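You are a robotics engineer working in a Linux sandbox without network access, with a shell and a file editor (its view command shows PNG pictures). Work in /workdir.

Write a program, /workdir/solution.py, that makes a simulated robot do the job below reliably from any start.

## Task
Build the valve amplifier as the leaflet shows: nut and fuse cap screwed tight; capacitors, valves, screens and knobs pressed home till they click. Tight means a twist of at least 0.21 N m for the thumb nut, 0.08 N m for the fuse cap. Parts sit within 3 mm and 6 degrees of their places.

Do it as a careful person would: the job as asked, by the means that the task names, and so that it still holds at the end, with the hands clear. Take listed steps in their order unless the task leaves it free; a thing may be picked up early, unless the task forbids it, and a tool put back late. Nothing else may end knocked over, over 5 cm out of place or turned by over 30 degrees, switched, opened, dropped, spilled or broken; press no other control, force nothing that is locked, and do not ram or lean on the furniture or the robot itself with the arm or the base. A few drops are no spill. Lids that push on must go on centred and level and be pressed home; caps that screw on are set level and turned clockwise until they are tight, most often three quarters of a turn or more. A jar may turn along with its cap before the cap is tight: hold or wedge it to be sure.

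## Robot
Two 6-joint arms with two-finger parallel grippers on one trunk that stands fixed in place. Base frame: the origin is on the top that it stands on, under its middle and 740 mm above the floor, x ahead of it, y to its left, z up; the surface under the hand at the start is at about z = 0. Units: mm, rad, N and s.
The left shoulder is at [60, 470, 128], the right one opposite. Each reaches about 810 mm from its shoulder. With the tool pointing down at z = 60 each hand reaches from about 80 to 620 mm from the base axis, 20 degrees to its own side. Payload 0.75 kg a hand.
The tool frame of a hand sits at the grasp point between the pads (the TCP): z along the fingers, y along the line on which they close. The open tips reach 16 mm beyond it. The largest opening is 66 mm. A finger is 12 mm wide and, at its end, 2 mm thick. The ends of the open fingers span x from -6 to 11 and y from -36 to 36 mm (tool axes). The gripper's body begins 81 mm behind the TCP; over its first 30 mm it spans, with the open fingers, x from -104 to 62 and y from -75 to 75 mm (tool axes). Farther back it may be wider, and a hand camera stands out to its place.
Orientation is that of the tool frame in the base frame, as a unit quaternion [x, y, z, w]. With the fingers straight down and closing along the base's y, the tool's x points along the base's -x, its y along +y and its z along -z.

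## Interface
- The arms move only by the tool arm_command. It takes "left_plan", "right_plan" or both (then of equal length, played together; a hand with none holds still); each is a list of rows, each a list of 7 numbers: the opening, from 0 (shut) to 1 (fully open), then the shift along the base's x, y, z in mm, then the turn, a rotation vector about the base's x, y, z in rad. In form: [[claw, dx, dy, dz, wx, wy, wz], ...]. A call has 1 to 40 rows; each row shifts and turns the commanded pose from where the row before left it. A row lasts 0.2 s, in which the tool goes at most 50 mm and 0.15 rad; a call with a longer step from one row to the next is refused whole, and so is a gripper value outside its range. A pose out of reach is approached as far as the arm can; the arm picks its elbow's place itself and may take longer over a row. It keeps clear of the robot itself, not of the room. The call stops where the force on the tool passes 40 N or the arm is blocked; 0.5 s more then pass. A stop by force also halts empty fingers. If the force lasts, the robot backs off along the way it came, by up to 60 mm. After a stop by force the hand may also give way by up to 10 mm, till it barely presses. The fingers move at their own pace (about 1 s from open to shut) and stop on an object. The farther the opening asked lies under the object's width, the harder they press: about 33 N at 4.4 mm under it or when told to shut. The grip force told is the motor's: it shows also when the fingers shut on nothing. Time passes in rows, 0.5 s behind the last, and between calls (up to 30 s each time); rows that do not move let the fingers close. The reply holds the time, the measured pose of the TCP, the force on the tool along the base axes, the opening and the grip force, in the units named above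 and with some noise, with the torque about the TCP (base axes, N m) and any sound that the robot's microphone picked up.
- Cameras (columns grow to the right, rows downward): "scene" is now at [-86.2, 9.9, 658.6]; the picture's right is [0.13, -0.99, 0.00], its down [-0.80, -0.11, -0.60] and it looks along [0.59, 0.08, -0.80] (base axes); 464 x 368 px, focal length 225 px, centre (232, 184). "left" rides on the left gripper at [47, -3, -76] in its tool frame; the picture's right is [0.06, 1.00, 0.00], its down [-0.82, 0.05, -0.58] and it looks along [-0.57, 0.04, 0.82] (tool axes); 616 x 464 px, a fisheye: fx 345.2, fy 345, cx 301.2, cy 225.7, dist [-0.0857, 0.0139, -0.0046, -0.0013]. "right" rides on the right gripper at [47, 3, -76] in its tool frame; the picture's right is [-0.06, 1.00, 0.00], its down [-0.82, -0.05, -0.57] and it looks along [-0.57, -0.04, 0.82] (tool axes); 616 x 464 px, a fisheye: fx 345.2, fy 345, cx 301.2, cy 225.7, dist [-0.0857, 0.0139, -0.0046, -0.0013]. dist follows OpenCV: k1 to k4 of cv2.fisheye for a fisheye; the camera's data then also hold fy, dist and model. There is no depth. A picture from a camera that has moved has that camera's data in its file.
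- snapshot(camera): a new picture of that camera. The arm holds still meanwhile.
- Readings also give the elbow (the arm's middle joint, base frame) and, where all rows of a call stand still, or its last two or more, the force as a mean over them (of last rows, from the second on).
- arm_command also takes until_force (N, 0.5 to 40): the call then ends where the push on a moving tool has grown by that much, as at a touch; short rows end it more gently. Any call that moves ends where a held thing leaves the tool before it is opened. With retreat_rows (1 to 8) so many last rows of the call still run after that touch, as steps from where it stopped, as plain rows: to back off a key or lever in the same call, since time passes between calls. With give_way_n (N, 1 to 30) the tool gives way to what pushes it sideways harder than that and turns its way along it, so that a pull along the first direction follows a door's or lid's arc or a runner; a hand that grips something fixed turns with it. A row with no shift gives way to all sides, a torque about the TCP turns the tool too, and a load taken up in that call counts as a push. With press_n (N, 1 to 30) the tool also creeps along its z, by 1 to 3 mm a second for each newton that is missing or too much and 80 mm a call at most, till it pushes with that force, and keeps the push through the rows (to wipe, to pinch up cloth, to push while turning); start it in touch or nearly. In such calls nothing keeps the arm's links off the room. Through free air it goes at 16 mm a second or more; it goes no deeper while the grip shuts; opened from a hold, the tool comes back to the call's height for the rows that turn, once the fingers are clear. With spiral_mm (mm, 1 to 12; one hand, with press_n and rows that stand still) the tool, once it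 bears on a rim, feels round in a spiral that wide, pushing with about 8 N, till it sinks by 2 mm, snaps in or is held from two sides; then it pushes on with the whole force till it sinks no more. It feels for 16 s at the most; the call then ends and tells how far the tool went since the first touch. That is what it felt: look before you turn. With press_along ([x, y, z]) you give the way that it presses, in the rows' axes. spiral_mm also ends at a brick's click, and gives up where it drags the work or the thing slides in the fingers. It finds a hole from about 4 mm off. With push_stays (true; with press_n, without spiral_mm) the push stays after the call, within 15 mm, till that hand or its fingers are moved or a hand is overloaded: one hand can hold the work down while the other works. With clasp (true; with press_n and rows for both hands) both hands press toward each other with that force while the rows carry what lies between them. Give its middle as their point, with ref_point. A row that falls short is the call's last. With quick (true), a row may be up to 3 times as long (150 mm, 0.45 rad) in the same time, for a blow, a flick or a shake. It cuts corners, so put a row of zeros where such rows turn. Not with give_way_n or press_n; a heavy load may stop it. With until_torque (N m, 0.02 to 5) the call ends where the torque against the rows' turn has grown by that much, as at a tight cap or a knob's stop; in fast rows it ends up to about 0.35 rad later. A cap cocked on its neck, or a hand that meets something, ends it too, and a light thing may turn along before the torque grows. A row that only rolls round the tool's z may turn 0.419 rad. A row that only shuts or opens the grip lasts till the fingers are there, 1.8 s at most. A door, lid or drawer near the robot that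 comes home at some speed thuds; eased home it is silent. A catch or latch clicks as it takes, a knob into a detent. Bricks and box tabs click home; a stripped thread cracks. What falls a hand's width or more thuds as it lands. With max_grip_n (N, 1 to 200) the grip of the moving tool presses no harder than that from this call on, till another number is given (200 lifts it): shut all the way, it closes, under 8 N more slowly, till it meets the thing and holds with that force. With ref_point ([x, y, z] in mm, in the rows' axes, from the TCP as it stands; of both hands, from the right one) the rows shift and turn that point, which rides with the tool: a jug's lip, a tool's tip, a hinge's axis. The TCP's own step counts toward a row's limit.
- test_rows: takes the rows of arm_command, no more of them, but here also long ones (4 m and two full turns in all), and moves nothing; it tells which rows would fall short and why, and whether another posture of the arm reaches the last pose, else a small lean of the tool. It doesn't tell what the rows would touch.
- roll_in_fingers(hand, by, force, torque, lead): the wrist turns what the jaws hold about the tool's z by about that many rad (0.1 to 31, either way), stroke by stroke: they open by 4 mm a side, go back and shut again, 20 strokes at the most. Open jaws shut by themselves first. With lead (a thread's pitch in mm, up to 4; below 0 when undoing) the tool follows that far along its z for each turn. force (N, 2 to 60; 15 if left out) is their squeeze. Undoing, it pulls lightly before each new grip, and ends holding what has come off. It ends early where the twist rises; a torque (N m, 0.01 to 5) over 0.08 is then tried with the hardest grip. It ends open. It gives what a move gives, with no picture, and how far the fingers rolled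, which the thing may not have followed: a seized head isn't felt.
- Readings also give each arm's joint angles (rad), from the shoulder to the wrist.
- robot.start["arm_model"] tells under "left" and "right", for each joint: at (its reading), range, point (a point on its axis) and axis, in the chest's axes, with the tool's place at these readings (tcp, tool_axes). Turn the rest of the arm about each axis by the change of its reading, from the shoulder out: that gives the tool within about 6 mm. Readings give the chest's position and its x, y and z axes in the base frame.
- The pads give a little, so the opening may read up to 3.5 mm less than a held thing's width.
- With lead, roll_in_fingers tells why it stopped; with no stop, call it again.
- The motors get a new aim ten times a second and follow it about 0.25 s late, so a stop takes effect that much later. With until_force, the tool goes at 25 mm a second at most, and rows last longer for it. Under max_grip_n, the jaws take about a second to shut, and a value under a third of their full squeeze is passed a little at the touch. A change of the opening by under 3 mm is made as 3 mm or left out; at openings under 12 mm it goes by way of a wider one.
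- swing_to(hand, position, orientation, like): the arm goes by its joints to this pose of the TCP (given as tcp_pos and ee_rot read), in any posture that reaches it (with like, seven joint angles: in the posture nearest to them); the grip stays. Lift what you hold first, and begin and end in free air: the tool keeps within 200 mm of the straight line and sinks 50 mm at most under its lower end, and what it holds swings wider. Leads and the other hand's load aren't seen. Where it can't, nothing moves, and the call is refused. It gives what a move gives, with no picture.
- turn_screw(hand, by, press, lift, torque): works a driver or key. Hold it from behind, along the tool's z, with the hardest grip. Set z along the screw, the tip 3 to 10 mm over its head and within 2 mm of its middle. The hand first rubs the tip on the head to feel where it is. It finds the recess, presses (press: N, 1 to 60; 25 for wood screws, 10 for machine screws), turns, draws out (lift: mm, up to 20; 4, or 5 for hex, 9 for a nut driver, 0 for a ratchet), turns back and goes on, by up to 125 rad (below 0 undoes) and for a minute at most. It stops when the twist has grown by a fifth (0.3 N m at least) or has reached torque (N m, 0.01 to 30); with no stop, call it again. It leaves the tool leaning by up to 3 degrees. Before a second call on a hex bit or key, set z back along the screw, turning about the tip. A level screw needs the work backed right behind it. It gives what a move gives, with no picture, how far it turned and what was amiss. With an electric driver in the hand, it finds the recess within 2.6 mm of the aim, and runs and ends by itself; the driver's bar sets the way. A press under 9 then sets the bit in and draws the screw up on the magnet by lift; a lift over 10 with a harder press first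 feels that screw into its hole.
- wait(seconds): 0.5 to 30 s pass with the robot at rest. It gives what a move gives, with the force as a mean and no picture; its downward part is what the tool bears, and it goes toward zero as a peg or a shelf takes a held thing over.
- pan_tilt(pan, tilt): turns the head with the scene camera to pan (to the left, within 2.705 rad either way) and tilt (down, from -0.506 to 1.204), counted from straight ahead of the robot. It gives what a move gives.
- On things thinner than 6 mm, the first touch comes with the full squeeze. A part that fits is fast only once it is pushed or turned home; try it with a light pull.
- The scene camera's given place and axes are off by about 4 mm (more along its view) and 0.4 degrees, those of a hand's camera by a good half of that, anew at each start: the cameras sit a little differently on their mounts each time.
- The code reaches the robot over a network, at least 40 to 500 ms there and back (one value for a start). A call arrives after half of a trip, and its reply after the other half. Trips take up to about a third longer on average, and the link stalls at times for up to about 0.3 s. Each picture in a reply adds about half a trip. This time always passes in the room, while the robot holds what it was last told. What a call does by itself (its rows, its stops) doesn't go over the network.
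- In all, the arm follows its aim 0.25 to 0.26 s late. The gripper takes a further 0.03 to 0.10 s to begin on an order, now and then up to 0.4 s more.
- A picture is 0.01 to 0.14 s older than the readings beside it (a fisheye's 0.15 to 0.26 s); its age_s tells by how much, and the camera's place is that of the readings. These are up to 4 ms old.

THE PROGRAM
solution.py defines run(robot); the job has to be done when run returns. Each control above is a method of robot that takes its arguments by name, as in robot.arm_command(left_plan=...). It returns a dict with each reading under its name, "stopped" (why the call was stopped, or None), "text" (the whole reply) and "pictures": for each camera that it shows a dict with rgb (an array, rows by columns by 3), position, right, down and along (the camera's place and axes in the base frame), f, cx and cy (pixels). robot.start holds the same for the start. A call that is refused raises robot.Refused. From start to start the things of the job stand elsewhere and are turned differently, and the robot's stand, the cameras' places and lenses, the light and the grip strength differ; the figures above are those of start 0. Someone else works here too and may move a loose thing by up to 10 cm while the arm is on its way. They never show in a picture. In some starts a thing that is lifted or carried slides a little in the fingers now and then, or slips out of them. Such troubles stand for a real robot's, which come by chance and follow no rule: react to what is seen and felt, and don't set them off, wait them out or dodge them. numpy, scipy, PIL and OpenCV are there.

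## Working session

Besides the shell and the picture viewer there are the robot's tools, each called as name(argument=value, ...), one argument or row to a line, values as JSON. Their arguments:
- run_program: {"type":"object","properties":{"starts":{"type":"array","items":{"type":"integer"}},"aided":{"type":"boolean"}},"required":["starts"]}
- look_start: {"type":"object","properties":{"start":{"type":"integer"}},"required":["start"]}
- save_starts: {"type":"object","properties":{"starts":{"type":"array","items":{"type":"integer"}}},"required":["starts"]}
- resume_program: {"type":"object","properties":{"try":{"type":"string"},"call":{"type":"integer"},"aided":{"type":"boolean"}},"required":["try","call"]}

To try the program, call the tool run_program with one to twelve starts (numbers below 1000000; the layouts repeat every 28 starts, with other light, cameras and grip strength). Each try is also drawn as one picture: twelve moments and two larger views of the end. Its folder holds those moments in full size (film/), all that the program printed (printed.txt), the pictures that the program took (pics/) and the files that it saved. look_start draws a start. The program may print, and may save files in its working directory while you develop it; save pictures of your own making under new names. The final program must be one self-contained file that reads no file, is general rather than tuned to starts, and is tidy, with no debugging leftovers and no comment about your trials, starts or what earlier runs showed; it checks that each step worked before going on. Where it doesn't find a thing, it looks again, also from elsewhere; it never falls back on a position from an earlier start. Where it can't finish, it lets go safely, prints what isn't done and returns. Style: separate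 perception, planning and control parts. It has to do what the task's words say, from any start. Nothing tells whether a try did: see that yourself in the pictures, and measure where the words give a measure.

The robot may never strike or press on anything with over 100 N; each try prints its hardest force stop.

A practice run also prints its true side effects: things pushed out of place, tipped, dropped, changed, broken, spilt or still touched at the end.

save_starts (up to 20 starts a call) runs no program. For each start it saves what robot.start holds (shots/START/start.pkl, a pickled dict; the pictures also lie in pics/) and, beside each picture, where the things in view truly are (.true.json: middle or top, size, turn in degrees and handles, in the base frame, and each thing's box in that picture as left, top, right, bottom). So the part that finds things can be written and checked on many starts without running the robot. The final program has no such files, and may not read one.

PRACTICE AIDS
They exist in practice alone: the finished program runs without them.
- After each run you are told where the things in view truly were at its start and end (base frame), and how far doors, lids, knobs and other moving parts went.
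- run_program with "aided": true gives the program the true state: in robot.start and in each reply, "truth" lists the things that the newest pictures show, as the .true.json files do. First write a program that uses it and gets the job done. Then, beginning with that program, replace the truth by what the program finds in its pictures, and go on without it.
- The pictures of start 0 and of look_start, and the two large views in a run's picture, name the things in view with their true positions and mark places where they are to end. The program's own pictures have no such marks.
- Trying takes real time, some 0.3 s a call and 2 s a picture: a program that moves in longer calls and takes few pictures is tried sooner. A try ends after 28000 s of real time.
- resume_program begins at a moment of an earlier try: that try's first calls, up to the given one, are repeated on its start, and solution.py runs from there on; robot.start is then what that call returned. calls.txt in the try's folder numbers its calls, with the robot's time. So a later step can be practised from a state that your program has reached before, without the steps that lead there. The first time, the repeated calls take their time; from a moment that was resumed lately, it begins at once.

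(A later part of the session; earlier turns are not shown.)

```bash
cd /workdir/dev/src; cat 50_scout.py 60_handling.py 70_build.py; cat ../dbg.py ../e5.py ../build.py ../lib.py
```

```text
# =====================================================================================================
# Control: looking around
# =====================================================================================================

class Scout:
    """Takes the cameras around: calibrates the arms, maps the table and keeps track of the parts."""

    def __init__(self, rig):
        self.rig, self.model = rig, rig.calibration
        self.room, self.spots, self.views, self.pictures = None, None, {}, []

    def find_furniture(self):
        picture = self.rig.overview()
        chassis = find_chassis(picture)
        if chassis is None:
            raise Trouble("the chassis is not in view")
        self.model.new_chassis_place(chassis)
        self.room = self.rig.room = Room(self.model, find_leaflet(picture, chassis))

    def view(self, hand, index):
        hand.claw = 1.0
        hand.travel(self.views[hand.side].postures[index], rest=3)
        self.pictures.append(hand.look())
        return self.pictures[-1]

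    def sight_chassis(self, picture, rough):
        """Adds what the picture tells of the chassis to the calibration."""
        side, joints, _ = picture.taken
        camera = inverse(self.model.chassis) @ picture.place
        if rough:
            camera = search_chassis(picture, camera)
        camera, information, share = track_chassis(picture, camera, picture.blocked, [], (8, 5, 3, 2), np.array([10] * 3 + [0.1] * 3))
        if share > 0.6:
            self.model.add(side, joints, camera, information)
        return share > 0.6

    def survey(self):
        for hand in self.rig.hands.values():
            hand.move(hand.parking)
        self.find_furniture()
        spots = self.room.cells[::4, ::4].reshape(-1, 3) + UP * 10
        spots = self.spots = spots[self.room.in_work_area(spots) & (np.abs(spots[:, 0] - 350) < 320) & (self.room.from_furniture(spots) > 12)]
        unseen = np.ones(len(spots), bool)
        for side, hand in self.rig.hands.items():
            template = hand.picture(self.rig.robot.start)
            views = self.views[side] = ViewPlanner(self.room, side, template)
            cover, first, sighted = views.coverage(spots), len(self.pictures), 0
            while sighted < 6:
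                index = views.for_calibration(hand.posture)
                if index is None or len(self.pictures) - first > 14:
                    raise Trouble(f"the {side} hand's camera does not make out the chassis")
                sighted += self.sight_chassis(self.view(hand, index), sighted < 3)
                unseen &= ~cover[index] | (sighted < 3)
            own = (spots[:, 1] > self.model.chassis[1, 3] - 40) | (side == "right")
            for _ in range(10):
                gains = cover[:, unseen & own].sum(1)
                index = views.choose(gains * (gains >= 6), hand.posture, 35)
                if index is None:
                    break
                self.sight_chassis(self.view(hand, index), False)
                unseen &= ~cover[index]
            hand.park()
            seat = camera_seat(self.pictures[first:], self.model.mounts[side])
            if seat is not None:
                self.model.mounts[side] = seat
            for _ in range(3):
                self.model.refit()
        for picture in self.pictures:
            self.rig.place(picture)
        self.room.parts = take_stock(self.pictures, self.room, KIT)
        for picture in self.pictures:
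            self.room.bare |= bare_cells(picture, self.room.cells)
        self.room.update_clutter()

    def sweep(self, near, radius):
        """New pictures of the table around a place."""
        spots = self.spots[np.linalg.norm(self.spots - near, axis=1) < radius]
        unseen, first = np.ones(len(spots), bool), len(self.pictures)
        for side in sorted(SIDES, key=lambda side: np.linalg.norm(self.model.arms[side].shoulder - near)):
            views = self.views[side]
            views.refresh()
            cover = views.coverage(spots)
            for _ in range(10):
                gains = cover[:, unseen].sum(1)
                index = views.choose(gains * (gains >= 6), self.rig.hands[side].posture, 35)
                if index is None:
                    break
                self.view(self.rig.use(side), index)
                unseen &= ~cover[index]
        return self.pictures[first:]

    def search(self, kind, near):
        """Looks for a part that is not where it was: around that place first, then all over the table."""
        for radius in (150, 2000):
            found = take_stock(self.sweep(near, radius), self.room, {kind: 1}, self.room.parts, any_state=kind is not FUSE_STAND)
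            note('search', kind.name, radius, [(f.middle, f.state, round(f.fit, 2)) for f in found])
            if found:
                self.room.parts += found
                return found[0]
        raise Trouble(f"no {kind.name} is to be seen")

    def inspect(self, hand, part):
        """Fits a part anew in a picture from where the hand stands, and books it so."""
        picture = hand.look()
        upright = (STANDING, UPSIDE_DOWN) if part.kind.usually == LYING else (part.state,)
        fits = [fit_resting(picture, part.kind, state, part.middle, part.heading, 8, part.level, 2000)
                for state in ((LYING,) if part.state == LYING else upright)]
        seen = max(fits, key=lambda fit: fit.fit)
        if part.state == LYING:
            lead = 10 * seen.way_round * seen.fit
            if seen.axis @ part.axis < 0:
                seen, lead = seen.reversed(), -lead
            seen.way_round = part.way_round + (way_round_by_ends(picture, seen) if part.kind in TUBES else lead)
            seen = seen if seen.way_round >= 0 else seen.reversed()
        note('look', part.kind.name, seen.state, 'fit', [round(f.fit, 2) for f in fits], 'view', seen.view, 'way', float(part.way_round), float(seen.way_round), 'moved', seen.middle - part.middle, 'turn', math.degrees(math.acos(np.clip(seen.axis @ part.axis, -1, 1))))
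        self.room.parts.remove(part)
        if seen.fit < 0.2:
            raise Trouble(f"the {part.kind.name} is not where it was")
        self.room.parts.append(seen)
        return seen

    def look_at_end(self, side, tube):
        """Looks along a lying capacitor or screen, to tell which way round it lies."""
        views, hand = self.views[side], self.rig.use(side)
        views.refresh()
        rays = views.cameras[:, :3, 3] - tube.middle
        gains = np.maximum(np.abs(unit(rays) @ tube.axis) - 0.4, 0) / np.linalg.norm(rays, axis=1) * views.sight(tube.core, 330).all(1)
        index = views.choose(gains ** 2, hand.posture, 35)
        if index is None:
            return tube
        hand.claw = 1.0
        hand.travel(views.postures[index], rest=3)
        return self.inspect(hand, tube)

    def chassis_seen(self, hand, held):
        """The chassis frame as the hand's camera sees it from close by, past the part in the fingers."""
        picture = hand.look()
        blocked = picture.behind([row for part in (*self.room.parts, held) for row in part.cylinders()])
        camera, _, share = track_chassis(picture, inverse(self.model.chassis) @ picture.place, blocked,
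                                         ["BOLT"] * (held.kind is not TRANSFORMER), (8, 5, 3, 2), np.array([2.0] * 3 + [0.008] * 3))
        note('track', float(share), 'shift', (picture.place @ inverse(camera) @ inverse(self.model.chassis) @ np.r_[held.foot, 1])[:3] - held.foot)
        return picture.place @ inverse(camera) if share > 0.5 else self.model.chassis


# =====================================================================================================
# Control: handling one part
# =====================================================================================================

class Carry:
    """One hand's work on one part: it takes the part, then sets it down or fits it."""

    def __init__(self, scout, move):
        self.scout, self.room, self.move = scout, scout.room, move
        self.hand = scout.rig.use(move.side)
        self.kind = move.grip.kind
        self.held = None

    @property
    def part(self):
        frame = self.hand.tool @ self.held
        return Part(self.kind, frame[:3, 3], frame[:3, 2], way_round=1.0)

    def check_grip(self):
        note('gap', self.hand.gap, 'of', self.move.grip.width)
        if not -4.5 < self.hand.gap - self.move.grip.width < 2.5:
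            raise Trouble(f"the {self.kind.name} is not in the fingers")

    def approach(self, part):
        """Goes to look at the part; returns it as seen, with the tool pose for the grip or None if that has to be planned anew."""
        hand, stance = self.hand, self.move.take.tool
        lookout = shifted(stance, 25 * UP - 45 * stance[:3, 2])
        hand.claw = self.move.take.opening / MAX_GAP
        hand.come_over(lookout if hand.arm.ease(lookout) > -0.1 else shifted(stance, 50 * UP), 12, 3)
        seen = self.scout.inspect(hand, part)
        if seen.axis @ part.axis < 0.95 or np.linalg.norm(seen.middle - part.middle) > 10:
            return seen, None
        return seen, aligned(stance, inverse(stance) @ payload(part).frame, payload(seen).foot, seen.axis)

    def take(self, part, stance):
        hand = self.hand
        tips = stance[2, 3] + TIP * stance[2, 2] - 5 * abs(stance[2, 0])
        hand.settle(shifted(stance, UP * (2 * part.middle[2] - part.level + 9 - tips)), 1.8, 4)
        note('picture', hand.look() and 'above')
        met = hand.correct(shifted(stance, UP * 5), until_force=20)["stopped"] or hand.settle(stance, 1.8, 1.5, 3)
        note('at', met, step_between(hand.tool, stance)[:3], hand.force)
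        hand.shut(20 if self.kind is FUSE else 200)
        self.room.parts.remove(part)
        held = inverse(hand.tool) @ payload(part).frame
        self.held = nudged(held, np.r_[0, -held[1, 3], 0, turn_between(held[:3, 2], unit(held[:3, 2] * [1, 0, 1]))])
        note('in hand', held[:3, 3], held[:3, 2] * 57.3, held=self.held)
        self.check_grip()
        hand.load = self.move.grip.load
        if part.kind is FUSE_STAND:
            self.room.parts.append(Part(EMPTY_STAND, part.foot, UP))
        note('picture', hand.look() and 'gripped')
        hand.rise(40)
        self.check_grip()

    def let_go(self, opening):
        part = self.part
        self.hand.open_to(opening)
        self.hand.load, self.held = NO_BALLS, None
        tips = self.hand.tool[2, 3] + TIP * self.hand.tool[2, 2]
        self.hand.rise(2 * part.middle[2] - part.level + 25 - tips)

    def set_down(self):
        """Leaves the part at its stop on the table."""
        hand, stop = self.hand, self.move.stop
        goal = aligned(self.move.leave.tool, self.held, stop.foot, stop.axis)
        hand.come_over(shifted(goal, UP * 25), 20, 2)
        self.check_grip()
        hand.settle(shifted(goal, UP * 12), 4, 4)
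        note('picture', hand.look() and 'put')
        met = hand.touch_down(26)
        note('touch', met, 'z off', hand.tool[2, 3] - goal[2, 3], hand.force)
        self.check_grip()
        left = Part(self.kind, np.r_[self.part.foot[:2], stop.foot[2]], stop.axis, way_round=1.0)
        self.let_go(self.move.leave.opening)
        self.room.parts.append(left)

    def fit(self, seat):
        """Puts the part into its seat and makes it fast there."""
        hand, model = self.hand, self.room.calibration

        def goal(chassis, height):
            frame = seat.frame(chassis, height)
            return aligned(self.move.leave.tool, self.held, frame[:3, 3], frame[:3, 2])

        def offset():
            return carry(inverse(seat.frame(chassis, seat.home)), self.part.foot)

        hand.come_over(goal(model.chassis, seat.entry + 34), 10, 2)
        hand.correct(goal(model.chassis, seat.entry + 14), rest=3)
        self.check_grip()
        chassis = self.scout.chassis_seen(hand, self.part)
        hand.settle(goal(chassis, seat.entry + 5), 0.9, 2.5, 5)
        note('entry', offset())
        travel = seat.entry - seat.home + 5
        clicked = hand.press(6, 1.5 + travel / 14)
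        note('lightly', offset(), hand.force, hand.gap)
        if offset()[2] > seat.entry - seat.home - 2.5:
            clicked |= hand.press(10, 1, spiral_mm=4)
            note('spiral', offset(), hand.force, hand.gap)
        if seat.way == PRESS and not clicked:
            clicked |= hand.press(26, 3)
            note('firmly', offset(), hand.force, hand.gap)
        if seat.way == PRESS and not clicked:
            clicked |= hand.press(28, 1, spiral_mm=3)
            note('firm spiral', offset(), hand.force, hand.gap)
        if seat.way == SCREW:
            self.screw(seat, chassis, offset()[2] + seat.home)
        self.let_go(self.move.leave.opening)
        hand.send(hand.still(2))
        note('picture', hand.look() and 'after')
        self.room.parts.append(Part(self.kind, seat.frame(model.chassis, seat.home)[:3, 3], UP, seated=True))

    def screw(self, seat, chassis, height):
        hand = self.hand
        opening = self.move.grip.width + 12
        back, forth = free_roll(self.room, hand.arm, hand.tool, opening)
        turned, stroke, start = 0.0, forth, None
        note('roll range', back, forth, 'twist', hand.twist)
        for index in range(14):
            before = hand.joints[5]
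            for part in range(3):
                reply = hand.roll(stroke / 3, until_torque=seat.torque + 0.05, **({"press_n": 3} if index == 0 else {}))
                note('rolled', float(abs(hand.joints[5] - before)), 'twist', float(hand.twist), hand.force, carry(inverse(seat.frame(chassis, seat.home)), self.part.foot), hand.gap)
                if reply["stopped"]:
                    break
            angle = abs(hand.joints[5] - before)
            turned += angle
            if reply["stopped"]:
                hand.send(hand.still(3))
                note('rest', float(hand.twist), 'turned', float(turned))
                for k in range(3):
                    reply = hand.roll(0.2, 0.08, until_torque=seat.torque * 1.5)
                    note('slow', float(abs(hand.joints[5] - before)), 'twist', float(hand.twist), hand.force)
                    if reply["stopped"]:
                        return
            hand.open_to(opening)
            stroke = forth - back
            hand.roll(-abs(hand.joints[5] - before) + (back if index == 0 else 0))
            frame = seat.frame(chassis, max(height - turned / (2 * math.pi), seat.home))
            hand.settle(aligned(hand.tool, inverse(self.move.grip.tool), frame[:3, 3], frame[:3, 2]), 1.5, 1.5)
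            note('picture', index % 2 == 0 and hand.look() and 'stroke')
            hand.shut(16)
            note('regrip', hand.gap, float(hand.twist))


# =====================================================================================================
# The job
# =====================================================================================================

class Builder:
    """Works through the leaflet's steps."""

    def __init__(self, robot):
        self.rig = Rig(robot)
        self.scout = Scout(self.rig)

    def fit(self, seat):
        room, kind = self.rig.room, FUSE_STAND if seat.kind is FUSE else seat.kind
        near, shunned, troubles, spare = seat.frame(room.calibration.chassis, 0)[:3, 3], [], 0, None
        for _ in range(14):
            loose = [part for part in room.parts if part.kind is kind and not part.seated]
            carrying = None
            try:
                if len(loose) < sum(step.kind is seat.kind for step in STEPS[STEPS.index(seat):]) - SKIP(seat, room):
                    loose.append(self.scout.search(kind, near))
                part = min(loose, key=lambda part: np.linalg.norm(part.middle - near))
                near = part.middle
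                move = MovePlanner(room, part, seat).plan(shunned)
                if move is None:
                    raise Trouble(f"no hand gets at the {seat.kind.name}")
                note('plan', move.side, move.grip.slant, float(move.cost), part.middle, part.axis, '->', move.stop and (move.stop.middle, move.stop.state))
                carrying = Carry(self.scout, move)
                part, stance = carrying.approach(part)
                if part.state == LYING and part.way_round < 0.35 and part.kind in TUBES and spare is None:
                    spare = self.scout.look_at_end(move.side, part)
                    continue
                if stance is None:
                    continue
                carrying.take(part, stance)
                if move.stop is None:
                    return carrying.fit(seat)
                carrying.set_down()
                near = move.stop.middle
            except Trouble as trouble:
                note('TROUBLE', trouble)
                troubles += 1
                if carrying and carrying.held is not None:
                    carrying.let_go(move.take.opening)
                if troubles > 3:
                    break
        note('GIVEN UP', seat.name)

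    def build(self):
        self.scout.survey()
        note('stock', len(self.rig.room.parts))
        for seat in PICK(STEPS):
            note('=====', seat.name)
            self.fit(seat)
        for hand in self.rig.hands.values():
            hand.park()


def run(robot):
    Builder(robot).build()
import pickle, time, traceback
LOG=[];_call=Rig.call;_look=Hand.look;NOTES=[];_build=Builder.build;STATE={}
QUIET=('_tcp_pos','_ee_rot','_ft_force','_moment','_finger_gap','_grasp_force','_joint angles','_elbow','chest ','head pan','joints allow','mean force','stops so far')
def note(*a,**k):
    STATE.update(k)
    if a[0]=='=====': STATE['step']=a[1]
    if a[0]=='picture':
        if a[1]: LOG[-1]['tag']=a[1]+' '+STATE.get('step','')
        return
    if a[0] in('look','track'): LOG[-1]['tag']=a[0]+' '+STATE.get('step','')
    t=[e['o']['t'] for e in LOG if 't' in e['o']]
    NOTES.append('[%d %.0fs] '%(len(LOG),t[-1] if t else 0)+' '.join(str(x) if not isinstance(x,float) else '%.2f'%x for x in a).replace('array',''))
def call(self,control,**a):
    r=_call(self,control,**a)
    LOG.append(dict(kind=control,args=a,o={k:v for k,v in r.items() if k not in('pictures','text')},tool={h:x.tool for h,x in self.hands.items()},text=r['text'],tag='',chassis=self.calibration.chassis if self.calibration.chassis_places else None,state=dict(STATE)))
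    if control!='snapshot':
        extra=[l for l in r['text'].split('\n') if l.strip() and not any(k in l for k in QUIET) and not l.startswith('t:') and not l.startswith('truth')]
        if extra or r['stopped']: note('   ',' | '.join(extra) or r['stopped'])
    if control=='snapshot':
        LOG[-1]['data']=r['pictures'][a['camera']]
        if self.room: LOG[-1]['parts']=[(p.kind.name,p.foot,p.axis,p.seated) for p in self.room.parts]
    return r
def look(self):
    p=_look(self);LOG[-1].update(place=p.place,side=self.side,gap=self.gap,joints=self.joints);return p
def build(self):
    try: _build(self)
    except Exception: print(traceback.format_exc());note('CRASH')
    rig=self.rig
    pickle.dump(dict(log=LOG,cal=rig.calibration.__dict__|{'arms':None},leaflet=rig.room.leaflet if rig.room else None,bare=rig.room.bare if rig.room else None),open('log.pkl','wb'))
    open('notes.txt','w').write('\n'.join(NOTES)+'\n')
Rig.call=call;Hand.look=look;Builder.build=build
np.set_printoptions(precision=1,suppress=True,linewidth=170)
PICK=lambda s:[s[i] for i in (0,1,2,3,4,5,7,10,13,14,16)]
SKIP=lambda seat,room:0
import sys,glob,re
def source(upto=99):
    return ''.join(open(f).read() for f in sorted(glob.glob('/workdir/dev/src/*.py')) if int(f.split('/')[-1][:2])<=upto)
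if __name__=='__main__':
    s=source()
    if '--final' in sys.argv: s=re.sub(r'(?m)^ *note\(.*\n','',s)
    else:
        for extra in sys.argv[1:]: s+='\n\n'+open('/workdir/dev/'+extra).read()
    compile(s,'solution.py','exec');open('/workdir/solution.py','w').write(s)
import build,pickle,json,time,sys
exec(compile(build.source(),'lib_src','exec'))
def note(*a,**k): pass
from tools import sheet,load,snaps
np.set_printoptions(precision=2,suppress=True,linewidth=170)
def truth(s):
    seen={}
    for c in ['scene','left','right']:
        for t in json.load(open(f'/workdir/shots/{s%28}/pics/000_{c}.true.json'))['things']: seen[(t['name'],tuple(t['centre']))]=t
    return list(seen.values())
def given(d):
    u,_,vt=np.linalg.svd(np.array([d['right'],d['down'],d['along']]).T);return pose(u@vt,d['position'])
def session(run):
    D=load(run);C=Calibration();C.__dict__.update({k:v for k,v in D['cal'].items() if k!='arms'})
    room=Room(C,D['leaflet']);pics=[]
    for i,e in enumerate(D['log']):
        if 'joints' in e:
            T=C.tool(e['side'],e['joints']);P=Picture(e['data'],T@C.mount(e['side']));P.block_fingers(T,e['gap']);P.taken=e['side'],e['joints'],e['gap'];P.tag=e['tag'];P.index=i+1;P.tool=T;pics.append(P)
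    return D,C,room,pics
RUNS=['008_start0','008_start12','008_start25']+['009_start%d'%s for s in (1,15,22,9,18,23,27,2,19,7)]
NAMES={'ring transformer':TRANSFORMER,'clamp disc':DISC,'fuse':FUSE_STAND,'thumb nut':NUT,'blue capacitor':CAPACITOR,'red rectifier valve':RED_VALVE,'large black valve':BLACK_VALVE,'small green valve':GREEN_VALVE,'valve screen':SCREEN,'red knob':RED_KNOB,'blue knob':BLUE_KNOB,'yellow knob':YELLOW_KNOB,'fuse cap':FUSE_CAP}
def true_parts(s): return [(NAMES[t['name']],np.array(t['centre'],float)) for t in truth(s) if t['name'] in NAMES]
```

```bash
cd /workdir/dev; cat t14.py t24.py t33.py t35.py shots.py tools.py; ls ../runs; ls ../runs/014_start0 ../runs/014_start9; wc ../runs/014_start0/notes.txt
```

```text
from lib import *
import collections
for run in RUNS[int(sys.argv[1])::2]:
    D,C,room,pics=session(run);tp=true_parts(int(run.split('start')[1]));t=time.time()
    ch=take_stock(pics,room,{k:n+2 for k,n in KIT.items()});t=time.time()-t
    cnt=collections.Counter();msg=[];errs=[];keep=[]
    for f in ch:
        cnt[f.kind]+=1;ds=[np.linalg.norm((f.middle-c)[:2]) for k,c in tp if k is f.kind]
        if cnt[f.kind]>KIT[f.kind]: msg.append('extra %s %.2f %s'%(f.kind.name,f.fit,f.middle[:2].round()));continue
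        keep.append(f)
        if ds: errs.append(min(ds))
        if (ds and min(ds)>10) or f.fit<0.42 or (f.state==LYING and f.kind not in TUBES and f.way_round<0.7): msg.append('%s fit %.2f err %.1f way %.2f'%(f.kind.name,f.fit,min(ds or [0]),f.way_round))
    msg+=['MISSING '+k.name for k,n in KIT.items() if cnt[k]<n]
    print(run,'%.0fs err %.1f/%.1f'%(t,np.mean(errs),max(errs)),'; '.join(msg),flush=True)
    pickle.dump([(f.kind.name,f.foot,f.axis,f.fit,f.way_round) for f in keep],open(f'stock_{run}.pkl','wb'))
from lib import *
KINDS={k.name:k for k in KIT}
def stocked(run):
    D,C,room,pics=session(run)
    room.parts=[Part(KINDS[n],f,a,fit,1,w) for n,f,a,fit,w in pickle.load(open(f'stock_{run}.pkl','rb'))]
    for P in pics: room.bare|=bare_cells(P,room.cells)
    room.update_clutter();return room,pics
if __name__=='__main__':
  for run in RUNS[int(sys.argv[1])::2]:
    room,pics=stocked(run);loose=list(room.parts);out=[];t=time.time()
    for seat in STEPS:
        tgt=seat.frame(room.calibration.chassis,seat.home)[:3,3]
        part=min([p for p in loose if p.kind is (FUSE_STAND if seat.kind is FUSE else seat.kind)],key=lambda p:np.linalg.norm(p.middle-tgt));loose.remove(part);w=''
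        for k in range(5):
            m=MovePlanner(room,part,seat).plan()
            if m is None: w+='NONE';break
            if k==0: w+='%.0f:'%m.cost
            w+='%s%d%s '%(m.side[0],m.grip.slant,'' if m.take.opening>=min(66,m.grip.width+16) else '!');room.parts.remove(part)
            part=m.stop or Part(seat.kind,tgt,UP);room.parts.append(part)
            if m.stop is None: break
        out.append(seat.name[-4:].replace(' ','')+' '+w.strip())
    print(run[4:],'%.0fs'%(time.time()-t),' | '.join(out),flush=True)
from tools import *
import sys
np.set_printoptions(precision=1,suppress=True,linewidth=170)
L=load(sys.argv[1])['log']
for rng in sys.argv[2:]:
    a,b=map(int,rng.split('-'))
    for i in range(a,b+1):
        e=L[i-1]
        for side in ('left','right'):
            pl=e['args'].get(side+'_plan')
            if pl:
                T=e['tool'][side];print(i,len(pl),'claw %.2f'%pl[-1][0],'cmd',np.sum(pl,0)[1:4],np.degrees(np.sum(pl,0)[4:]),'tool',T[:3,3],'z',T[:3,2]*57.3,'F',np.array(e['o'][side+'_ft_force']),'M',e['o'][side+'_moment'],'gap',e['o'][side+'_finger_gap'],{k:v for k,v in e['args'].items() if 'plan' not in k and k!='press_along'})
    print()
from lib import *
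D,C,room,pics=session('014_start0');ims=[];lab=[]
P={p.index:p for p in pics}
for ids,kind,xy in (((532,534,536,540,574),GREEN_VALVE,(500,383)),((684,687,689,817,847),RED_VALVE,(180,-72)),((817,819,821,828,830),BLACK_VALVE,(141,-22))):
    for i in ids:
        if i not in P: continue
        p=P[i];mid=np.r_[xy,kind.height/2];c=p.project(mid[None])[0];s=np.linalg.norm(mid-p.eye)/345
        z=2.6*s;M=np.array([[z,0,125-z*c[0]],[0,z,125-z*c[1]]]);im=cv2.warpAffine(p.rgb,M,(250,250),flags=cv2.INTER_CUBIC)
        ims.append(im);lab.append('%d %.0fdeg'%(i,np.degrees(np.arccos(unit(p.eye-mid)[2]))))
sheet(ims,5,'a',1,lab)
import sys
from tools import *
run=sys.argv[1];L=load(run)['log'];ids=[int(a) for a in sys.argv[3:]];sc=float(sys.argv[2])
sheet([L[i-1]['data']['rgb'] for i in ids],max(1,int(1300/616/sc)),'a',sc,[str(i)+' '+L[i-1]['tag'] for i in ids])
import numpy as np, pickle, cv2
from scipy.spatial.transform import Rotation as Rot
def load(run): return pickle.load(open(f'/workdir/runs/{run}/log.pkl','rb'))
def snaps(D,h=None):
    return [(e['h'],e['o']['pictures'][e['h']],e['last']) for e in D['log'] if e['kind']=='snap' and (e['h']==h if h else e['h']!='scene')]
def campose(p):
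    R=np.array([p['right'],p['down'],p['along']]).T
    u,_,vt=np.linalg.svd(R); return u@vt,np.array(p['position'])
def proj(p,X,R=None,t=None):
    if R is None: R,t=campose(p)
    Y=(X-t)@R
    if 'dist' not in p: return np.stack([p['f']*Y[...,0]/Y[...,2]+p['cx'],p['f']*Y[...,1]/Y[...,2]+p['cy']],-1)
    r=np.hypot(Y[...,0],Y[...,1])+1e-9; th=np.arctan2(r,Y[...,2]); k=p['dist']; t2=th*th
    d=th*(1+t2*(k[0]+t2*(k[1]+t2*(k[2]+t2*k[3]))))/r
    return np.stack([p['f']*Y[...,0]*d+p['cx'],p['fy']*Y[...,1]*d+p['cy']],-1)
def sheet(ims,cols,name,scale=1,labels=None):
    ims=[cv2.resize(i,None,fx=scale,fy=scale,interpolation=cv2.INTER_CUBIC if scale>1 else cv2.INTER_AREA) if scale!=1 else i for i in ims]
    h=max(i.shape[0] for i in ims);w=max(i.shape[1] for i in ims);rows=-(-len(ims)//cols)
    W=np.zeros((rows*h,cols*w,3),np.uint8)
    for k,i in enumerate(ims):
        if i.ndim==2: i=np.dstack([i]*3)
        W[k//cols*h:k//cols*h+i.shape[0],k%cols*w:k%cols*w+i.shape[1]]=i
        if labels: cv2.putText(W,str(labels[k]),(k%cols*w+3,k//cols*h+14),0,0.5,(255,255,0),1)
    cv2.imwrite('/workdir/v/'+name+'.png',W[...,::-1])
002_start1
004_start0
005_start0
005_start4
005_start8
006_start0
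006_start11
006_start4
006_start8
007_start0
008_start0
008_start12
008_start25
009_start1
009_start15
009_start18
009_start19
009_start2
009_start22
009_start23
009_start27
009_start7
009_start9
010_start0
011_start0
011_start23
012_start0
012_start23
013_start0
013_start23
013_start9
014_start0
014_start12
014_start23
014_start9
../runs/014_start0:
calls.txt
film
film.png
log.pkl
notes.txt
pics
printed.txt
solution.py

../runs/014_start9:
calls.txt
film
film.png
pics
printed.txt
solution.py
  489  5944 30472 ../runs/014_start0/notes.txt
```

```bash
cd /workdir/runs; sed -n 1,150p 014_start0/notes.txt | cut -c1-230; cat 014_start9/printed.txt | head; tail -5 014_start9/calls.txt | cut -c1-300; head -5 014_start9/calls.txt | cut -c1-300; ls 014_start9/pics | head -8
```

```text
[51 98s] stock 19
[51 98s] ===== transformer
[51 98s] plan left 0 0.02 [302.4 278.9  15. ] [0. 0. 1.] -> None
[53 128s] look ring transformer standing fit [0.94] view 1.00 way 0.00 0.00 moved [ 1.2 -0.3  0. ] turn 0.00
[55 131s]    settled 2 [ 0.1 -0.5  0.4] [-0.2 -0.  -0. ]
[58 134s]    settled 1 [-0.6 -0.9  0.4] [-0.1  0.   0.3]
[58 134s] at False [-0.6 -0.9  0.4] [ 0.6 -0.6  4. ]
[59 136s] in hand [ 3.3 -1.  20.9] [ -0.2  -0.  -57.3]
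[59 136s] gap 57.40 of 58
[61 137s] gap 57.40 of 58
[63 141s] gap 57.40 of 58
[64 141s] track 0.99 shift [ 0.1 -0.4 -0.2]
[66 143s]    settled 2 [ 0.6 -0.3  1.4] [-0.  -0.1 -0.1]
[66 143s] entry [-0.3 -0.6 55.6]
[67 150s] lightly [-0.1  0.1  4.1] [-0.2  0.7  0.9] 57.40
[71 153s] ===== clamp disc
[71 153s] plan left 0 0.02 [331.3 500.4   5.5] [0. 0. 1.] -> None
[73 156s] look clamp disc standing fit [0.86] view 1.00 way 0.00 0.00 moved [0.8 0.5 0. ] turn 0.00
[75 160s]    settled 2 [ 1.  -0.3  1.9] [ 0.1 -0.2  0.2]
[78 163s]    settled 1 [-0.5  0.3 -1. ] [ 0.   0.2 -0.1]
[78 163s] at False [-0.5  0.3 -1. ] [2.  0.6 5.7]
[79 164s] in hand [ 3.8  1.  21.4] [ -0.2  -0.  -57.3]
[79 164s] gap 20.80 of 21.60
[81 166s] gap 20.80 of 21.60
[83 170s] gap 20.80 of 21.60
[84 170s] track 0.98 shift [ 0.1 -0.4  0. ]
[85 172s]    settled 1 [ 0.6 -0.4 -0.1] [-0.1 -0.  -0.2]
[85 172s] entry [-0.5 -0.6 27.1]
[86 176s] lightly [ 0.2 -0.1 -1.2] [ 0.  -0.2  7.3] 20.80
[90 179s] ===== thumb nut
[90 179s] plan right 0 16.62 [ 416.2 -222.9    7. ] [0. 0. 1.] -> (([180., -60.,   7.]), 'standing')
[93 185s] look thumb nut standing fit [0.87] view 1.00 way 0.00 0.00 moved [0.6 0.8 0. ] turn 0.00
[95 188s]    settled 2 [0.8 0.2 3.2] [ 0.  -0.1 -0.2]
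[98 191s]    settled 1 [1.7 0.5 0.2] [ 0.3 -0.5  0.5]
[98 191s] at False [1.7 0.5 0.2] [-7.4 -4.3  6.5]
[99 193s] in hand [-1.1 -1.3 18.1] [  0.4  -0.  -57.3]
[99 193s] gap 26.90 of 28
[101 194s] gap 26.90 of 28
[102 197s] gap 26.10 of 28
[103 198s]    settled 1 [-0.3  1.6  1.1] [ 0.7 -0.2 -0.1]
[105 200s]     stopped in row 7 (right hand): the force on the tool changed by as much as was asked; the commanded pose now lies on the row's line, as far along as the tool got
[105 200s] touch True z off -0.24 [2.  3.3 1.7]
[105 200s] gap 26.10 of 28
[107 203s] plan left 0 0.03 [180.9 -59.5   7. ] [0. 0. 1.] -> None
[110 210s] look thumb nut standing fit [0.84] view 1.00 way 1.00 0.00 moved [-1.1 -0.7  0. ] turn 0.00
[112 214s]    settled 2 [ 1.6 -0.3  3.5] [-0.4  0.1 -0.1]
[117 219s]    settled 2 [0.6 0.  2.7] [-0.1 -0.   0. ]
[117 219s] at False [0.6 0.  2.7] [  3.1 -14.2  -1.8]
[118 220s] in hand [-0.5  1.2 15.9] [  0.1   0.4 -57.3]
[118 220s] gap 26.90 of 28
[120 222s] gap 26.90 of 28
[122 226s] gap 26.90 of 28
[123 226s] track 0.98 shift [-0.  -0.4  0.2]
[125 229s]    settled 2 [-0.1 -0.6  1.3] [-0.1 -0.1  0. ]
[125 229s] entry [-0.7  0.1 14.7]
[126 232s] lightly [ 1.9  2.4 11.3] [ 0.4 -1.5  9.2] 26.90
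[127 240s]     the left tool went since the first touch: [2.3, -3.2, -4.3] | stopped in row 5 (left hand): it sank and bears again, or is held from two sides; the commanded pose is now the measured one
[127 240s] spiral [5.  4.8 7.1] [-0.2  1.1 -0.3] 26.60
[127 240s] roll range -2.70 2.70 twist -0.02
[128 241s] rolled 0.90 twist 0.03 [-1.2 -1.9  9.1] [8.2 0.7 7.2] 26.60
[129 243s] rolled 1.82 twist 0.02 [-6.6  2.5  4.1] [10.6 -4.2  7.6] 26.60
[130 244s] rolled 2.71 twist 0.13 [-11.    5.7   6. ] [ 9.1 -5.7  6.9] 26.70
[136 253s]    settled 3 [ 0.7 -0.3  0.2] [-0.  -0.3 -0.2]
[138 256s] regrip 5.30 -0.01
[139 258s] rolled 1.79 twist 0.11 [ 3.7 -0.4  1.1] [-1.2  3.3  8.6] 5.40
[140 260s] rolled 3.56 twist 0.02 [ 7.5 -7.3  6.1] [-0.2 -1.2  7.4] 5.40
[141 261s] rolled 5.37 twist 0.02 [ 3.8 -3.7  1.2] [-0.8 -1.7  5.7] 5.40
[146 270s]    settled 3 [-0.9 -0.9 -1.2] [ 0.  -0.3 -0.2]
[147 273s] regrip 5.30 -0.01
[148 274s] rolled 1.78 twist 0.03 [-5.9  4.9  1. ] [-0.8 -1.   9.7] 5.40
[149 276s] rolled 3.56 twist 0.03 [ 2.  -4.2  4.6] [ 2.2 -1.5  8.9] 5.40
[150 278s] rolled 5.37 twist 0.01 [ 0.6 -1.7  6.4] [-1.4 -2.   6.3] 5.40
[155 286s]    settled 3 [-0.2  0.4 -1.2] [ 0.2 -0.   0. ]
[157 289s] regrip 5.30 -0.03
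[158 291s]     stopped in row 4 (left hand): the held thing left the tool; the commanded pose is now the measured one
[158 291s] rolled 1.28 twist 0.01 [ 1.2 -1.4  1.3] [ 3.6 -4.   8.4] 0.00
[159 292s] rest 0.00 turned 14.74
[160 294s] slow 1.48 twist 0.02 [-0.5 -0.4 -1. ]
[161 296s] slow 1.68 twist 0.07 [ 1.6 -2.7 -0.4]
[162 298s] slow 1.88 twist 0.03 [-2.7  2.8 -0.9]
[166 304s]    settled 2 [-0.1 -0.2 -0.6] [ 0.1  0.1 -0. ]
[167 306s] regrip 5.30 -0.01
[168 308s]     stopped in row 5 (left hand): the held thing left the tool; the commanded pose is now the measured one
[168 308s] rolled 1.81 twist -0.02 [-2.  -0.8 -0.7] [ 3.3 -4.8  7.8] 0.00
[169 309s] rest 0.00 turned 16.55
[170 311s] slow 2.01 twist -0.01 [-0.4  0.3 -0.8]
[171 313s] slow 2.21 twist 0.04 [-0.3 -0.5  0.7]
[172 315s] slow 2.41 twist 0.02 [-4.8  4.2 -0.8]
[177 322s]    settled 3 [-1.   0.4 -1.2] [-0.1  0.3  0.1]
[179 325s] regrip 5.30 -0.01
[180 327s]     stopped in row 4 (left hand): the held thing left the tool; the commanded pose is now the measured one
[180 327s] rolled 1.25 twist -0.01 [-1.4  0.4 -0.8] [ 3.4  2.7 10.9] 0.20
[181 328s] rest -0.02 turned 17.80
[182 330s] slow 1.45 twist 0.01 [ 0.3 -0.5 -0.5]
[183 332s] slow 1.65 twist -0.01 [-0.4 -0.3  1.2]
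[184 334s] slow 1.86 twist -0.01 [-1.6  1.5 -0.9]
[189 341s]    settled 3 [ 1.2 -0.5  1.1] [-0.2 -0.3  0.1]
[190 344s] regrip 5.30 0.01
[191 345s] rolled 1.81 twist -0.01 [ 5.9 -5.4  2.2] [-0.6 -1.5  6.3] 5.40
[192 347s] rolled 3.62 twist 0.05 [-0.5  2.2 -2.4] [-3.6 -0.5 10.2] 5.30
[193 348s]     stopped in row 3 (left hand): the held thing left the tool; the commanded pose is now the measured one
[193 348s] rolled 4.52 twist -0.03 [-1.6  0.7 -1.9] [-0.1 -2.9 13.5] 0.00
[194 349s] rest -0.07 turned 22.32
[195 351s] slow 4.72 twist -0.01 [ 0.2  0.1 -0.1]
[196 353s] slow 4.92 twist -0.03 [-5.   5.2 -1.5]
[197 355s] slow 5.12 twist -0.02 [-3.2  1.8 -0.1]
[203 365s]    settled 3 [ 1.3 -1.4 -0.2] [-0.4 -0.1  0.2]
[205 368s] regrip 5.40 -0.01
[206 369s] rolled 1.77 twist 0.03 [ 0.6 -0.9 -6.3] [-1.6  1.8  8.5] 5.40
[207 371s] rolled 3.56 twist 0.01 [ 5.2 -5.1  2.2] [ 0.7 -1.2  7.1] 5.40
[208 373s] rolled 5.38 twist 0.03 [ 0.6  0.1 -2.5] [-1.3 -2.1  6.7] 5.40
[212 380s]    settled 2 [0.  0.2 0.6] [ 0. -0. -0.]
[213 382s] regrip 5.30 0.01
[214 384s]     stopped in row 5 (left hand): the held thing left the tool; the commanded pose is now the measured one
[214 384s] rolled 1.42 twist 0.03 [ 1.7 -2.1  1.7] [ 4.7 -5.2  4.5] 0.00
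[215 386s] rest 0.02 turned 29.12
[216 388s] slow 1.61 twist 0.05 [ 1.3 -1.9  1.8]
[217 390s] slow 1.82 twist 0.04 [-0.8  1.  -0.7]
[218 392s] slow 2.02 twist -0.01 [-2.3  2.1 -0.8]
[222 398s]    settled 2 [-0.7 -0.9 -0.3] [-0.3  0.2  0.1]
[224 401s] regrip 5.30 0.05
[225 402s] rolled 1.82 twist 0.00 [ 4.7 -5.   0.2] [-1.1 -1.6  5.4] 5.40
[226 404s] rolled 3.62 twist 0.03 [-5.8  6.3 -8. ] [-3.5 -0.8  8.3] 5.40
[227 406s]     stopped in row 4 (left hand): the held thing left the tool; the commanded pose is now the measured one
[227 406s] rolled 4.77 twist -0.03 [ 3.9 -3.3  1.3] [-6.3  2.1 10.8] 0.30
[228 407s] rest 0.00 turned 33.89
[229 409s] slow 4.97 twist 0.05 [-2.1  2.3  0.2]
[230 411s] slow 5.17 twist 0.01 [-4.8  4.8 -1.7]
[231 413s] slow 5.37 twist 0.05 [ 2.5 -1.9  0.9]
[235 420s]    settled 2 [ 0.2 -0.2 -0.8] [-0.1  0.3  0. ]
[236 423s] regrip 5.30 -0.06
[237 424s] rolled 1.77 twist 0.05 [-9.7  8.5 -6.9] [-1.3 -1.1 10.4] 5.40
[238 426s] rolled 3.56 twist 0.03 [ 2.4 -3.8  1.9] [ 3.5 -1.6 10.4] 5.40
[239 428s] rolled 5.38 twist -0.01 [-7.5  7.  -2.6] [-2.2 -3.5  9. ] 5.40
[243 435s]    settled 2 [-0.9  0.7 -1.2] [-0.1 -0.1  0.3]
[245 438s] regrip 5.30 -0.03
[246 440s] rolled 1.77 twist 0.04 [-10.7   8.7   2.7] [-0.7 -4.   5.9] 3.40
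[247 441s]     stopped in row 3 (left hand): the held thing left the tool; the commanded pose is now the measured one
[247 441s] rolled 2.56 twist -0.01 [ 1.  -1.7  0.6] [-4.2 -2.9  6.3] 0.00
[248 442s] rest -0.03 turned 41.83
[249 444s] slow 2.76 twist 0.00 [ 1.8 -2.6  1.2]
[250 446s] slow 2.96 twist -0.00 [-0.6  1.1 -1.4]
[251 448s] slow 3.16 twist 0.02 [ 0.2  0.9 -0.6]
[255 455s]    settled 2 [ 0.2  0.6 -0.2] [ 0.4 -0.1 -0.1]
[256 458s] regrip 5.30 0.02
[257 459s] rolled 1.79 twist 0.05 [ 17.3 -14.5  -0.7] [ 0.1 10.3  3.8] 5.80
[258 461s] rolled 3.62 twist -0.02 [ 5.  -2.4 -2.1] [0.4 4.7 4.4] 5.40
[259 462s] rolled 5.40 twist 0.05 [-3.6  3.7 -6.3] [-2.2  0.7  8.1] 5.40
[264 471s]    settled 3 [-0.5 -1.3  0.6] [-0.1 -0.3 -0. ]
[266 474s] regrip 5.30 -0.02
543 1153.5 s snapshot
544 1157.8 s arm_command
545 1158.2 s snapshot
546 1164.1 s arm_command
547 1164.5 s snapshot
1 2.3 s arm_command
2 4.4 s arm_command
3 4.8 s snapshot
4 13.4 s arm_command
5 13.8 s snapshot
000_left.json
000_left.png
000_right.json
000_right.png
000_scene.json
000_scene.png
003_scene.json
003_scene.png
```

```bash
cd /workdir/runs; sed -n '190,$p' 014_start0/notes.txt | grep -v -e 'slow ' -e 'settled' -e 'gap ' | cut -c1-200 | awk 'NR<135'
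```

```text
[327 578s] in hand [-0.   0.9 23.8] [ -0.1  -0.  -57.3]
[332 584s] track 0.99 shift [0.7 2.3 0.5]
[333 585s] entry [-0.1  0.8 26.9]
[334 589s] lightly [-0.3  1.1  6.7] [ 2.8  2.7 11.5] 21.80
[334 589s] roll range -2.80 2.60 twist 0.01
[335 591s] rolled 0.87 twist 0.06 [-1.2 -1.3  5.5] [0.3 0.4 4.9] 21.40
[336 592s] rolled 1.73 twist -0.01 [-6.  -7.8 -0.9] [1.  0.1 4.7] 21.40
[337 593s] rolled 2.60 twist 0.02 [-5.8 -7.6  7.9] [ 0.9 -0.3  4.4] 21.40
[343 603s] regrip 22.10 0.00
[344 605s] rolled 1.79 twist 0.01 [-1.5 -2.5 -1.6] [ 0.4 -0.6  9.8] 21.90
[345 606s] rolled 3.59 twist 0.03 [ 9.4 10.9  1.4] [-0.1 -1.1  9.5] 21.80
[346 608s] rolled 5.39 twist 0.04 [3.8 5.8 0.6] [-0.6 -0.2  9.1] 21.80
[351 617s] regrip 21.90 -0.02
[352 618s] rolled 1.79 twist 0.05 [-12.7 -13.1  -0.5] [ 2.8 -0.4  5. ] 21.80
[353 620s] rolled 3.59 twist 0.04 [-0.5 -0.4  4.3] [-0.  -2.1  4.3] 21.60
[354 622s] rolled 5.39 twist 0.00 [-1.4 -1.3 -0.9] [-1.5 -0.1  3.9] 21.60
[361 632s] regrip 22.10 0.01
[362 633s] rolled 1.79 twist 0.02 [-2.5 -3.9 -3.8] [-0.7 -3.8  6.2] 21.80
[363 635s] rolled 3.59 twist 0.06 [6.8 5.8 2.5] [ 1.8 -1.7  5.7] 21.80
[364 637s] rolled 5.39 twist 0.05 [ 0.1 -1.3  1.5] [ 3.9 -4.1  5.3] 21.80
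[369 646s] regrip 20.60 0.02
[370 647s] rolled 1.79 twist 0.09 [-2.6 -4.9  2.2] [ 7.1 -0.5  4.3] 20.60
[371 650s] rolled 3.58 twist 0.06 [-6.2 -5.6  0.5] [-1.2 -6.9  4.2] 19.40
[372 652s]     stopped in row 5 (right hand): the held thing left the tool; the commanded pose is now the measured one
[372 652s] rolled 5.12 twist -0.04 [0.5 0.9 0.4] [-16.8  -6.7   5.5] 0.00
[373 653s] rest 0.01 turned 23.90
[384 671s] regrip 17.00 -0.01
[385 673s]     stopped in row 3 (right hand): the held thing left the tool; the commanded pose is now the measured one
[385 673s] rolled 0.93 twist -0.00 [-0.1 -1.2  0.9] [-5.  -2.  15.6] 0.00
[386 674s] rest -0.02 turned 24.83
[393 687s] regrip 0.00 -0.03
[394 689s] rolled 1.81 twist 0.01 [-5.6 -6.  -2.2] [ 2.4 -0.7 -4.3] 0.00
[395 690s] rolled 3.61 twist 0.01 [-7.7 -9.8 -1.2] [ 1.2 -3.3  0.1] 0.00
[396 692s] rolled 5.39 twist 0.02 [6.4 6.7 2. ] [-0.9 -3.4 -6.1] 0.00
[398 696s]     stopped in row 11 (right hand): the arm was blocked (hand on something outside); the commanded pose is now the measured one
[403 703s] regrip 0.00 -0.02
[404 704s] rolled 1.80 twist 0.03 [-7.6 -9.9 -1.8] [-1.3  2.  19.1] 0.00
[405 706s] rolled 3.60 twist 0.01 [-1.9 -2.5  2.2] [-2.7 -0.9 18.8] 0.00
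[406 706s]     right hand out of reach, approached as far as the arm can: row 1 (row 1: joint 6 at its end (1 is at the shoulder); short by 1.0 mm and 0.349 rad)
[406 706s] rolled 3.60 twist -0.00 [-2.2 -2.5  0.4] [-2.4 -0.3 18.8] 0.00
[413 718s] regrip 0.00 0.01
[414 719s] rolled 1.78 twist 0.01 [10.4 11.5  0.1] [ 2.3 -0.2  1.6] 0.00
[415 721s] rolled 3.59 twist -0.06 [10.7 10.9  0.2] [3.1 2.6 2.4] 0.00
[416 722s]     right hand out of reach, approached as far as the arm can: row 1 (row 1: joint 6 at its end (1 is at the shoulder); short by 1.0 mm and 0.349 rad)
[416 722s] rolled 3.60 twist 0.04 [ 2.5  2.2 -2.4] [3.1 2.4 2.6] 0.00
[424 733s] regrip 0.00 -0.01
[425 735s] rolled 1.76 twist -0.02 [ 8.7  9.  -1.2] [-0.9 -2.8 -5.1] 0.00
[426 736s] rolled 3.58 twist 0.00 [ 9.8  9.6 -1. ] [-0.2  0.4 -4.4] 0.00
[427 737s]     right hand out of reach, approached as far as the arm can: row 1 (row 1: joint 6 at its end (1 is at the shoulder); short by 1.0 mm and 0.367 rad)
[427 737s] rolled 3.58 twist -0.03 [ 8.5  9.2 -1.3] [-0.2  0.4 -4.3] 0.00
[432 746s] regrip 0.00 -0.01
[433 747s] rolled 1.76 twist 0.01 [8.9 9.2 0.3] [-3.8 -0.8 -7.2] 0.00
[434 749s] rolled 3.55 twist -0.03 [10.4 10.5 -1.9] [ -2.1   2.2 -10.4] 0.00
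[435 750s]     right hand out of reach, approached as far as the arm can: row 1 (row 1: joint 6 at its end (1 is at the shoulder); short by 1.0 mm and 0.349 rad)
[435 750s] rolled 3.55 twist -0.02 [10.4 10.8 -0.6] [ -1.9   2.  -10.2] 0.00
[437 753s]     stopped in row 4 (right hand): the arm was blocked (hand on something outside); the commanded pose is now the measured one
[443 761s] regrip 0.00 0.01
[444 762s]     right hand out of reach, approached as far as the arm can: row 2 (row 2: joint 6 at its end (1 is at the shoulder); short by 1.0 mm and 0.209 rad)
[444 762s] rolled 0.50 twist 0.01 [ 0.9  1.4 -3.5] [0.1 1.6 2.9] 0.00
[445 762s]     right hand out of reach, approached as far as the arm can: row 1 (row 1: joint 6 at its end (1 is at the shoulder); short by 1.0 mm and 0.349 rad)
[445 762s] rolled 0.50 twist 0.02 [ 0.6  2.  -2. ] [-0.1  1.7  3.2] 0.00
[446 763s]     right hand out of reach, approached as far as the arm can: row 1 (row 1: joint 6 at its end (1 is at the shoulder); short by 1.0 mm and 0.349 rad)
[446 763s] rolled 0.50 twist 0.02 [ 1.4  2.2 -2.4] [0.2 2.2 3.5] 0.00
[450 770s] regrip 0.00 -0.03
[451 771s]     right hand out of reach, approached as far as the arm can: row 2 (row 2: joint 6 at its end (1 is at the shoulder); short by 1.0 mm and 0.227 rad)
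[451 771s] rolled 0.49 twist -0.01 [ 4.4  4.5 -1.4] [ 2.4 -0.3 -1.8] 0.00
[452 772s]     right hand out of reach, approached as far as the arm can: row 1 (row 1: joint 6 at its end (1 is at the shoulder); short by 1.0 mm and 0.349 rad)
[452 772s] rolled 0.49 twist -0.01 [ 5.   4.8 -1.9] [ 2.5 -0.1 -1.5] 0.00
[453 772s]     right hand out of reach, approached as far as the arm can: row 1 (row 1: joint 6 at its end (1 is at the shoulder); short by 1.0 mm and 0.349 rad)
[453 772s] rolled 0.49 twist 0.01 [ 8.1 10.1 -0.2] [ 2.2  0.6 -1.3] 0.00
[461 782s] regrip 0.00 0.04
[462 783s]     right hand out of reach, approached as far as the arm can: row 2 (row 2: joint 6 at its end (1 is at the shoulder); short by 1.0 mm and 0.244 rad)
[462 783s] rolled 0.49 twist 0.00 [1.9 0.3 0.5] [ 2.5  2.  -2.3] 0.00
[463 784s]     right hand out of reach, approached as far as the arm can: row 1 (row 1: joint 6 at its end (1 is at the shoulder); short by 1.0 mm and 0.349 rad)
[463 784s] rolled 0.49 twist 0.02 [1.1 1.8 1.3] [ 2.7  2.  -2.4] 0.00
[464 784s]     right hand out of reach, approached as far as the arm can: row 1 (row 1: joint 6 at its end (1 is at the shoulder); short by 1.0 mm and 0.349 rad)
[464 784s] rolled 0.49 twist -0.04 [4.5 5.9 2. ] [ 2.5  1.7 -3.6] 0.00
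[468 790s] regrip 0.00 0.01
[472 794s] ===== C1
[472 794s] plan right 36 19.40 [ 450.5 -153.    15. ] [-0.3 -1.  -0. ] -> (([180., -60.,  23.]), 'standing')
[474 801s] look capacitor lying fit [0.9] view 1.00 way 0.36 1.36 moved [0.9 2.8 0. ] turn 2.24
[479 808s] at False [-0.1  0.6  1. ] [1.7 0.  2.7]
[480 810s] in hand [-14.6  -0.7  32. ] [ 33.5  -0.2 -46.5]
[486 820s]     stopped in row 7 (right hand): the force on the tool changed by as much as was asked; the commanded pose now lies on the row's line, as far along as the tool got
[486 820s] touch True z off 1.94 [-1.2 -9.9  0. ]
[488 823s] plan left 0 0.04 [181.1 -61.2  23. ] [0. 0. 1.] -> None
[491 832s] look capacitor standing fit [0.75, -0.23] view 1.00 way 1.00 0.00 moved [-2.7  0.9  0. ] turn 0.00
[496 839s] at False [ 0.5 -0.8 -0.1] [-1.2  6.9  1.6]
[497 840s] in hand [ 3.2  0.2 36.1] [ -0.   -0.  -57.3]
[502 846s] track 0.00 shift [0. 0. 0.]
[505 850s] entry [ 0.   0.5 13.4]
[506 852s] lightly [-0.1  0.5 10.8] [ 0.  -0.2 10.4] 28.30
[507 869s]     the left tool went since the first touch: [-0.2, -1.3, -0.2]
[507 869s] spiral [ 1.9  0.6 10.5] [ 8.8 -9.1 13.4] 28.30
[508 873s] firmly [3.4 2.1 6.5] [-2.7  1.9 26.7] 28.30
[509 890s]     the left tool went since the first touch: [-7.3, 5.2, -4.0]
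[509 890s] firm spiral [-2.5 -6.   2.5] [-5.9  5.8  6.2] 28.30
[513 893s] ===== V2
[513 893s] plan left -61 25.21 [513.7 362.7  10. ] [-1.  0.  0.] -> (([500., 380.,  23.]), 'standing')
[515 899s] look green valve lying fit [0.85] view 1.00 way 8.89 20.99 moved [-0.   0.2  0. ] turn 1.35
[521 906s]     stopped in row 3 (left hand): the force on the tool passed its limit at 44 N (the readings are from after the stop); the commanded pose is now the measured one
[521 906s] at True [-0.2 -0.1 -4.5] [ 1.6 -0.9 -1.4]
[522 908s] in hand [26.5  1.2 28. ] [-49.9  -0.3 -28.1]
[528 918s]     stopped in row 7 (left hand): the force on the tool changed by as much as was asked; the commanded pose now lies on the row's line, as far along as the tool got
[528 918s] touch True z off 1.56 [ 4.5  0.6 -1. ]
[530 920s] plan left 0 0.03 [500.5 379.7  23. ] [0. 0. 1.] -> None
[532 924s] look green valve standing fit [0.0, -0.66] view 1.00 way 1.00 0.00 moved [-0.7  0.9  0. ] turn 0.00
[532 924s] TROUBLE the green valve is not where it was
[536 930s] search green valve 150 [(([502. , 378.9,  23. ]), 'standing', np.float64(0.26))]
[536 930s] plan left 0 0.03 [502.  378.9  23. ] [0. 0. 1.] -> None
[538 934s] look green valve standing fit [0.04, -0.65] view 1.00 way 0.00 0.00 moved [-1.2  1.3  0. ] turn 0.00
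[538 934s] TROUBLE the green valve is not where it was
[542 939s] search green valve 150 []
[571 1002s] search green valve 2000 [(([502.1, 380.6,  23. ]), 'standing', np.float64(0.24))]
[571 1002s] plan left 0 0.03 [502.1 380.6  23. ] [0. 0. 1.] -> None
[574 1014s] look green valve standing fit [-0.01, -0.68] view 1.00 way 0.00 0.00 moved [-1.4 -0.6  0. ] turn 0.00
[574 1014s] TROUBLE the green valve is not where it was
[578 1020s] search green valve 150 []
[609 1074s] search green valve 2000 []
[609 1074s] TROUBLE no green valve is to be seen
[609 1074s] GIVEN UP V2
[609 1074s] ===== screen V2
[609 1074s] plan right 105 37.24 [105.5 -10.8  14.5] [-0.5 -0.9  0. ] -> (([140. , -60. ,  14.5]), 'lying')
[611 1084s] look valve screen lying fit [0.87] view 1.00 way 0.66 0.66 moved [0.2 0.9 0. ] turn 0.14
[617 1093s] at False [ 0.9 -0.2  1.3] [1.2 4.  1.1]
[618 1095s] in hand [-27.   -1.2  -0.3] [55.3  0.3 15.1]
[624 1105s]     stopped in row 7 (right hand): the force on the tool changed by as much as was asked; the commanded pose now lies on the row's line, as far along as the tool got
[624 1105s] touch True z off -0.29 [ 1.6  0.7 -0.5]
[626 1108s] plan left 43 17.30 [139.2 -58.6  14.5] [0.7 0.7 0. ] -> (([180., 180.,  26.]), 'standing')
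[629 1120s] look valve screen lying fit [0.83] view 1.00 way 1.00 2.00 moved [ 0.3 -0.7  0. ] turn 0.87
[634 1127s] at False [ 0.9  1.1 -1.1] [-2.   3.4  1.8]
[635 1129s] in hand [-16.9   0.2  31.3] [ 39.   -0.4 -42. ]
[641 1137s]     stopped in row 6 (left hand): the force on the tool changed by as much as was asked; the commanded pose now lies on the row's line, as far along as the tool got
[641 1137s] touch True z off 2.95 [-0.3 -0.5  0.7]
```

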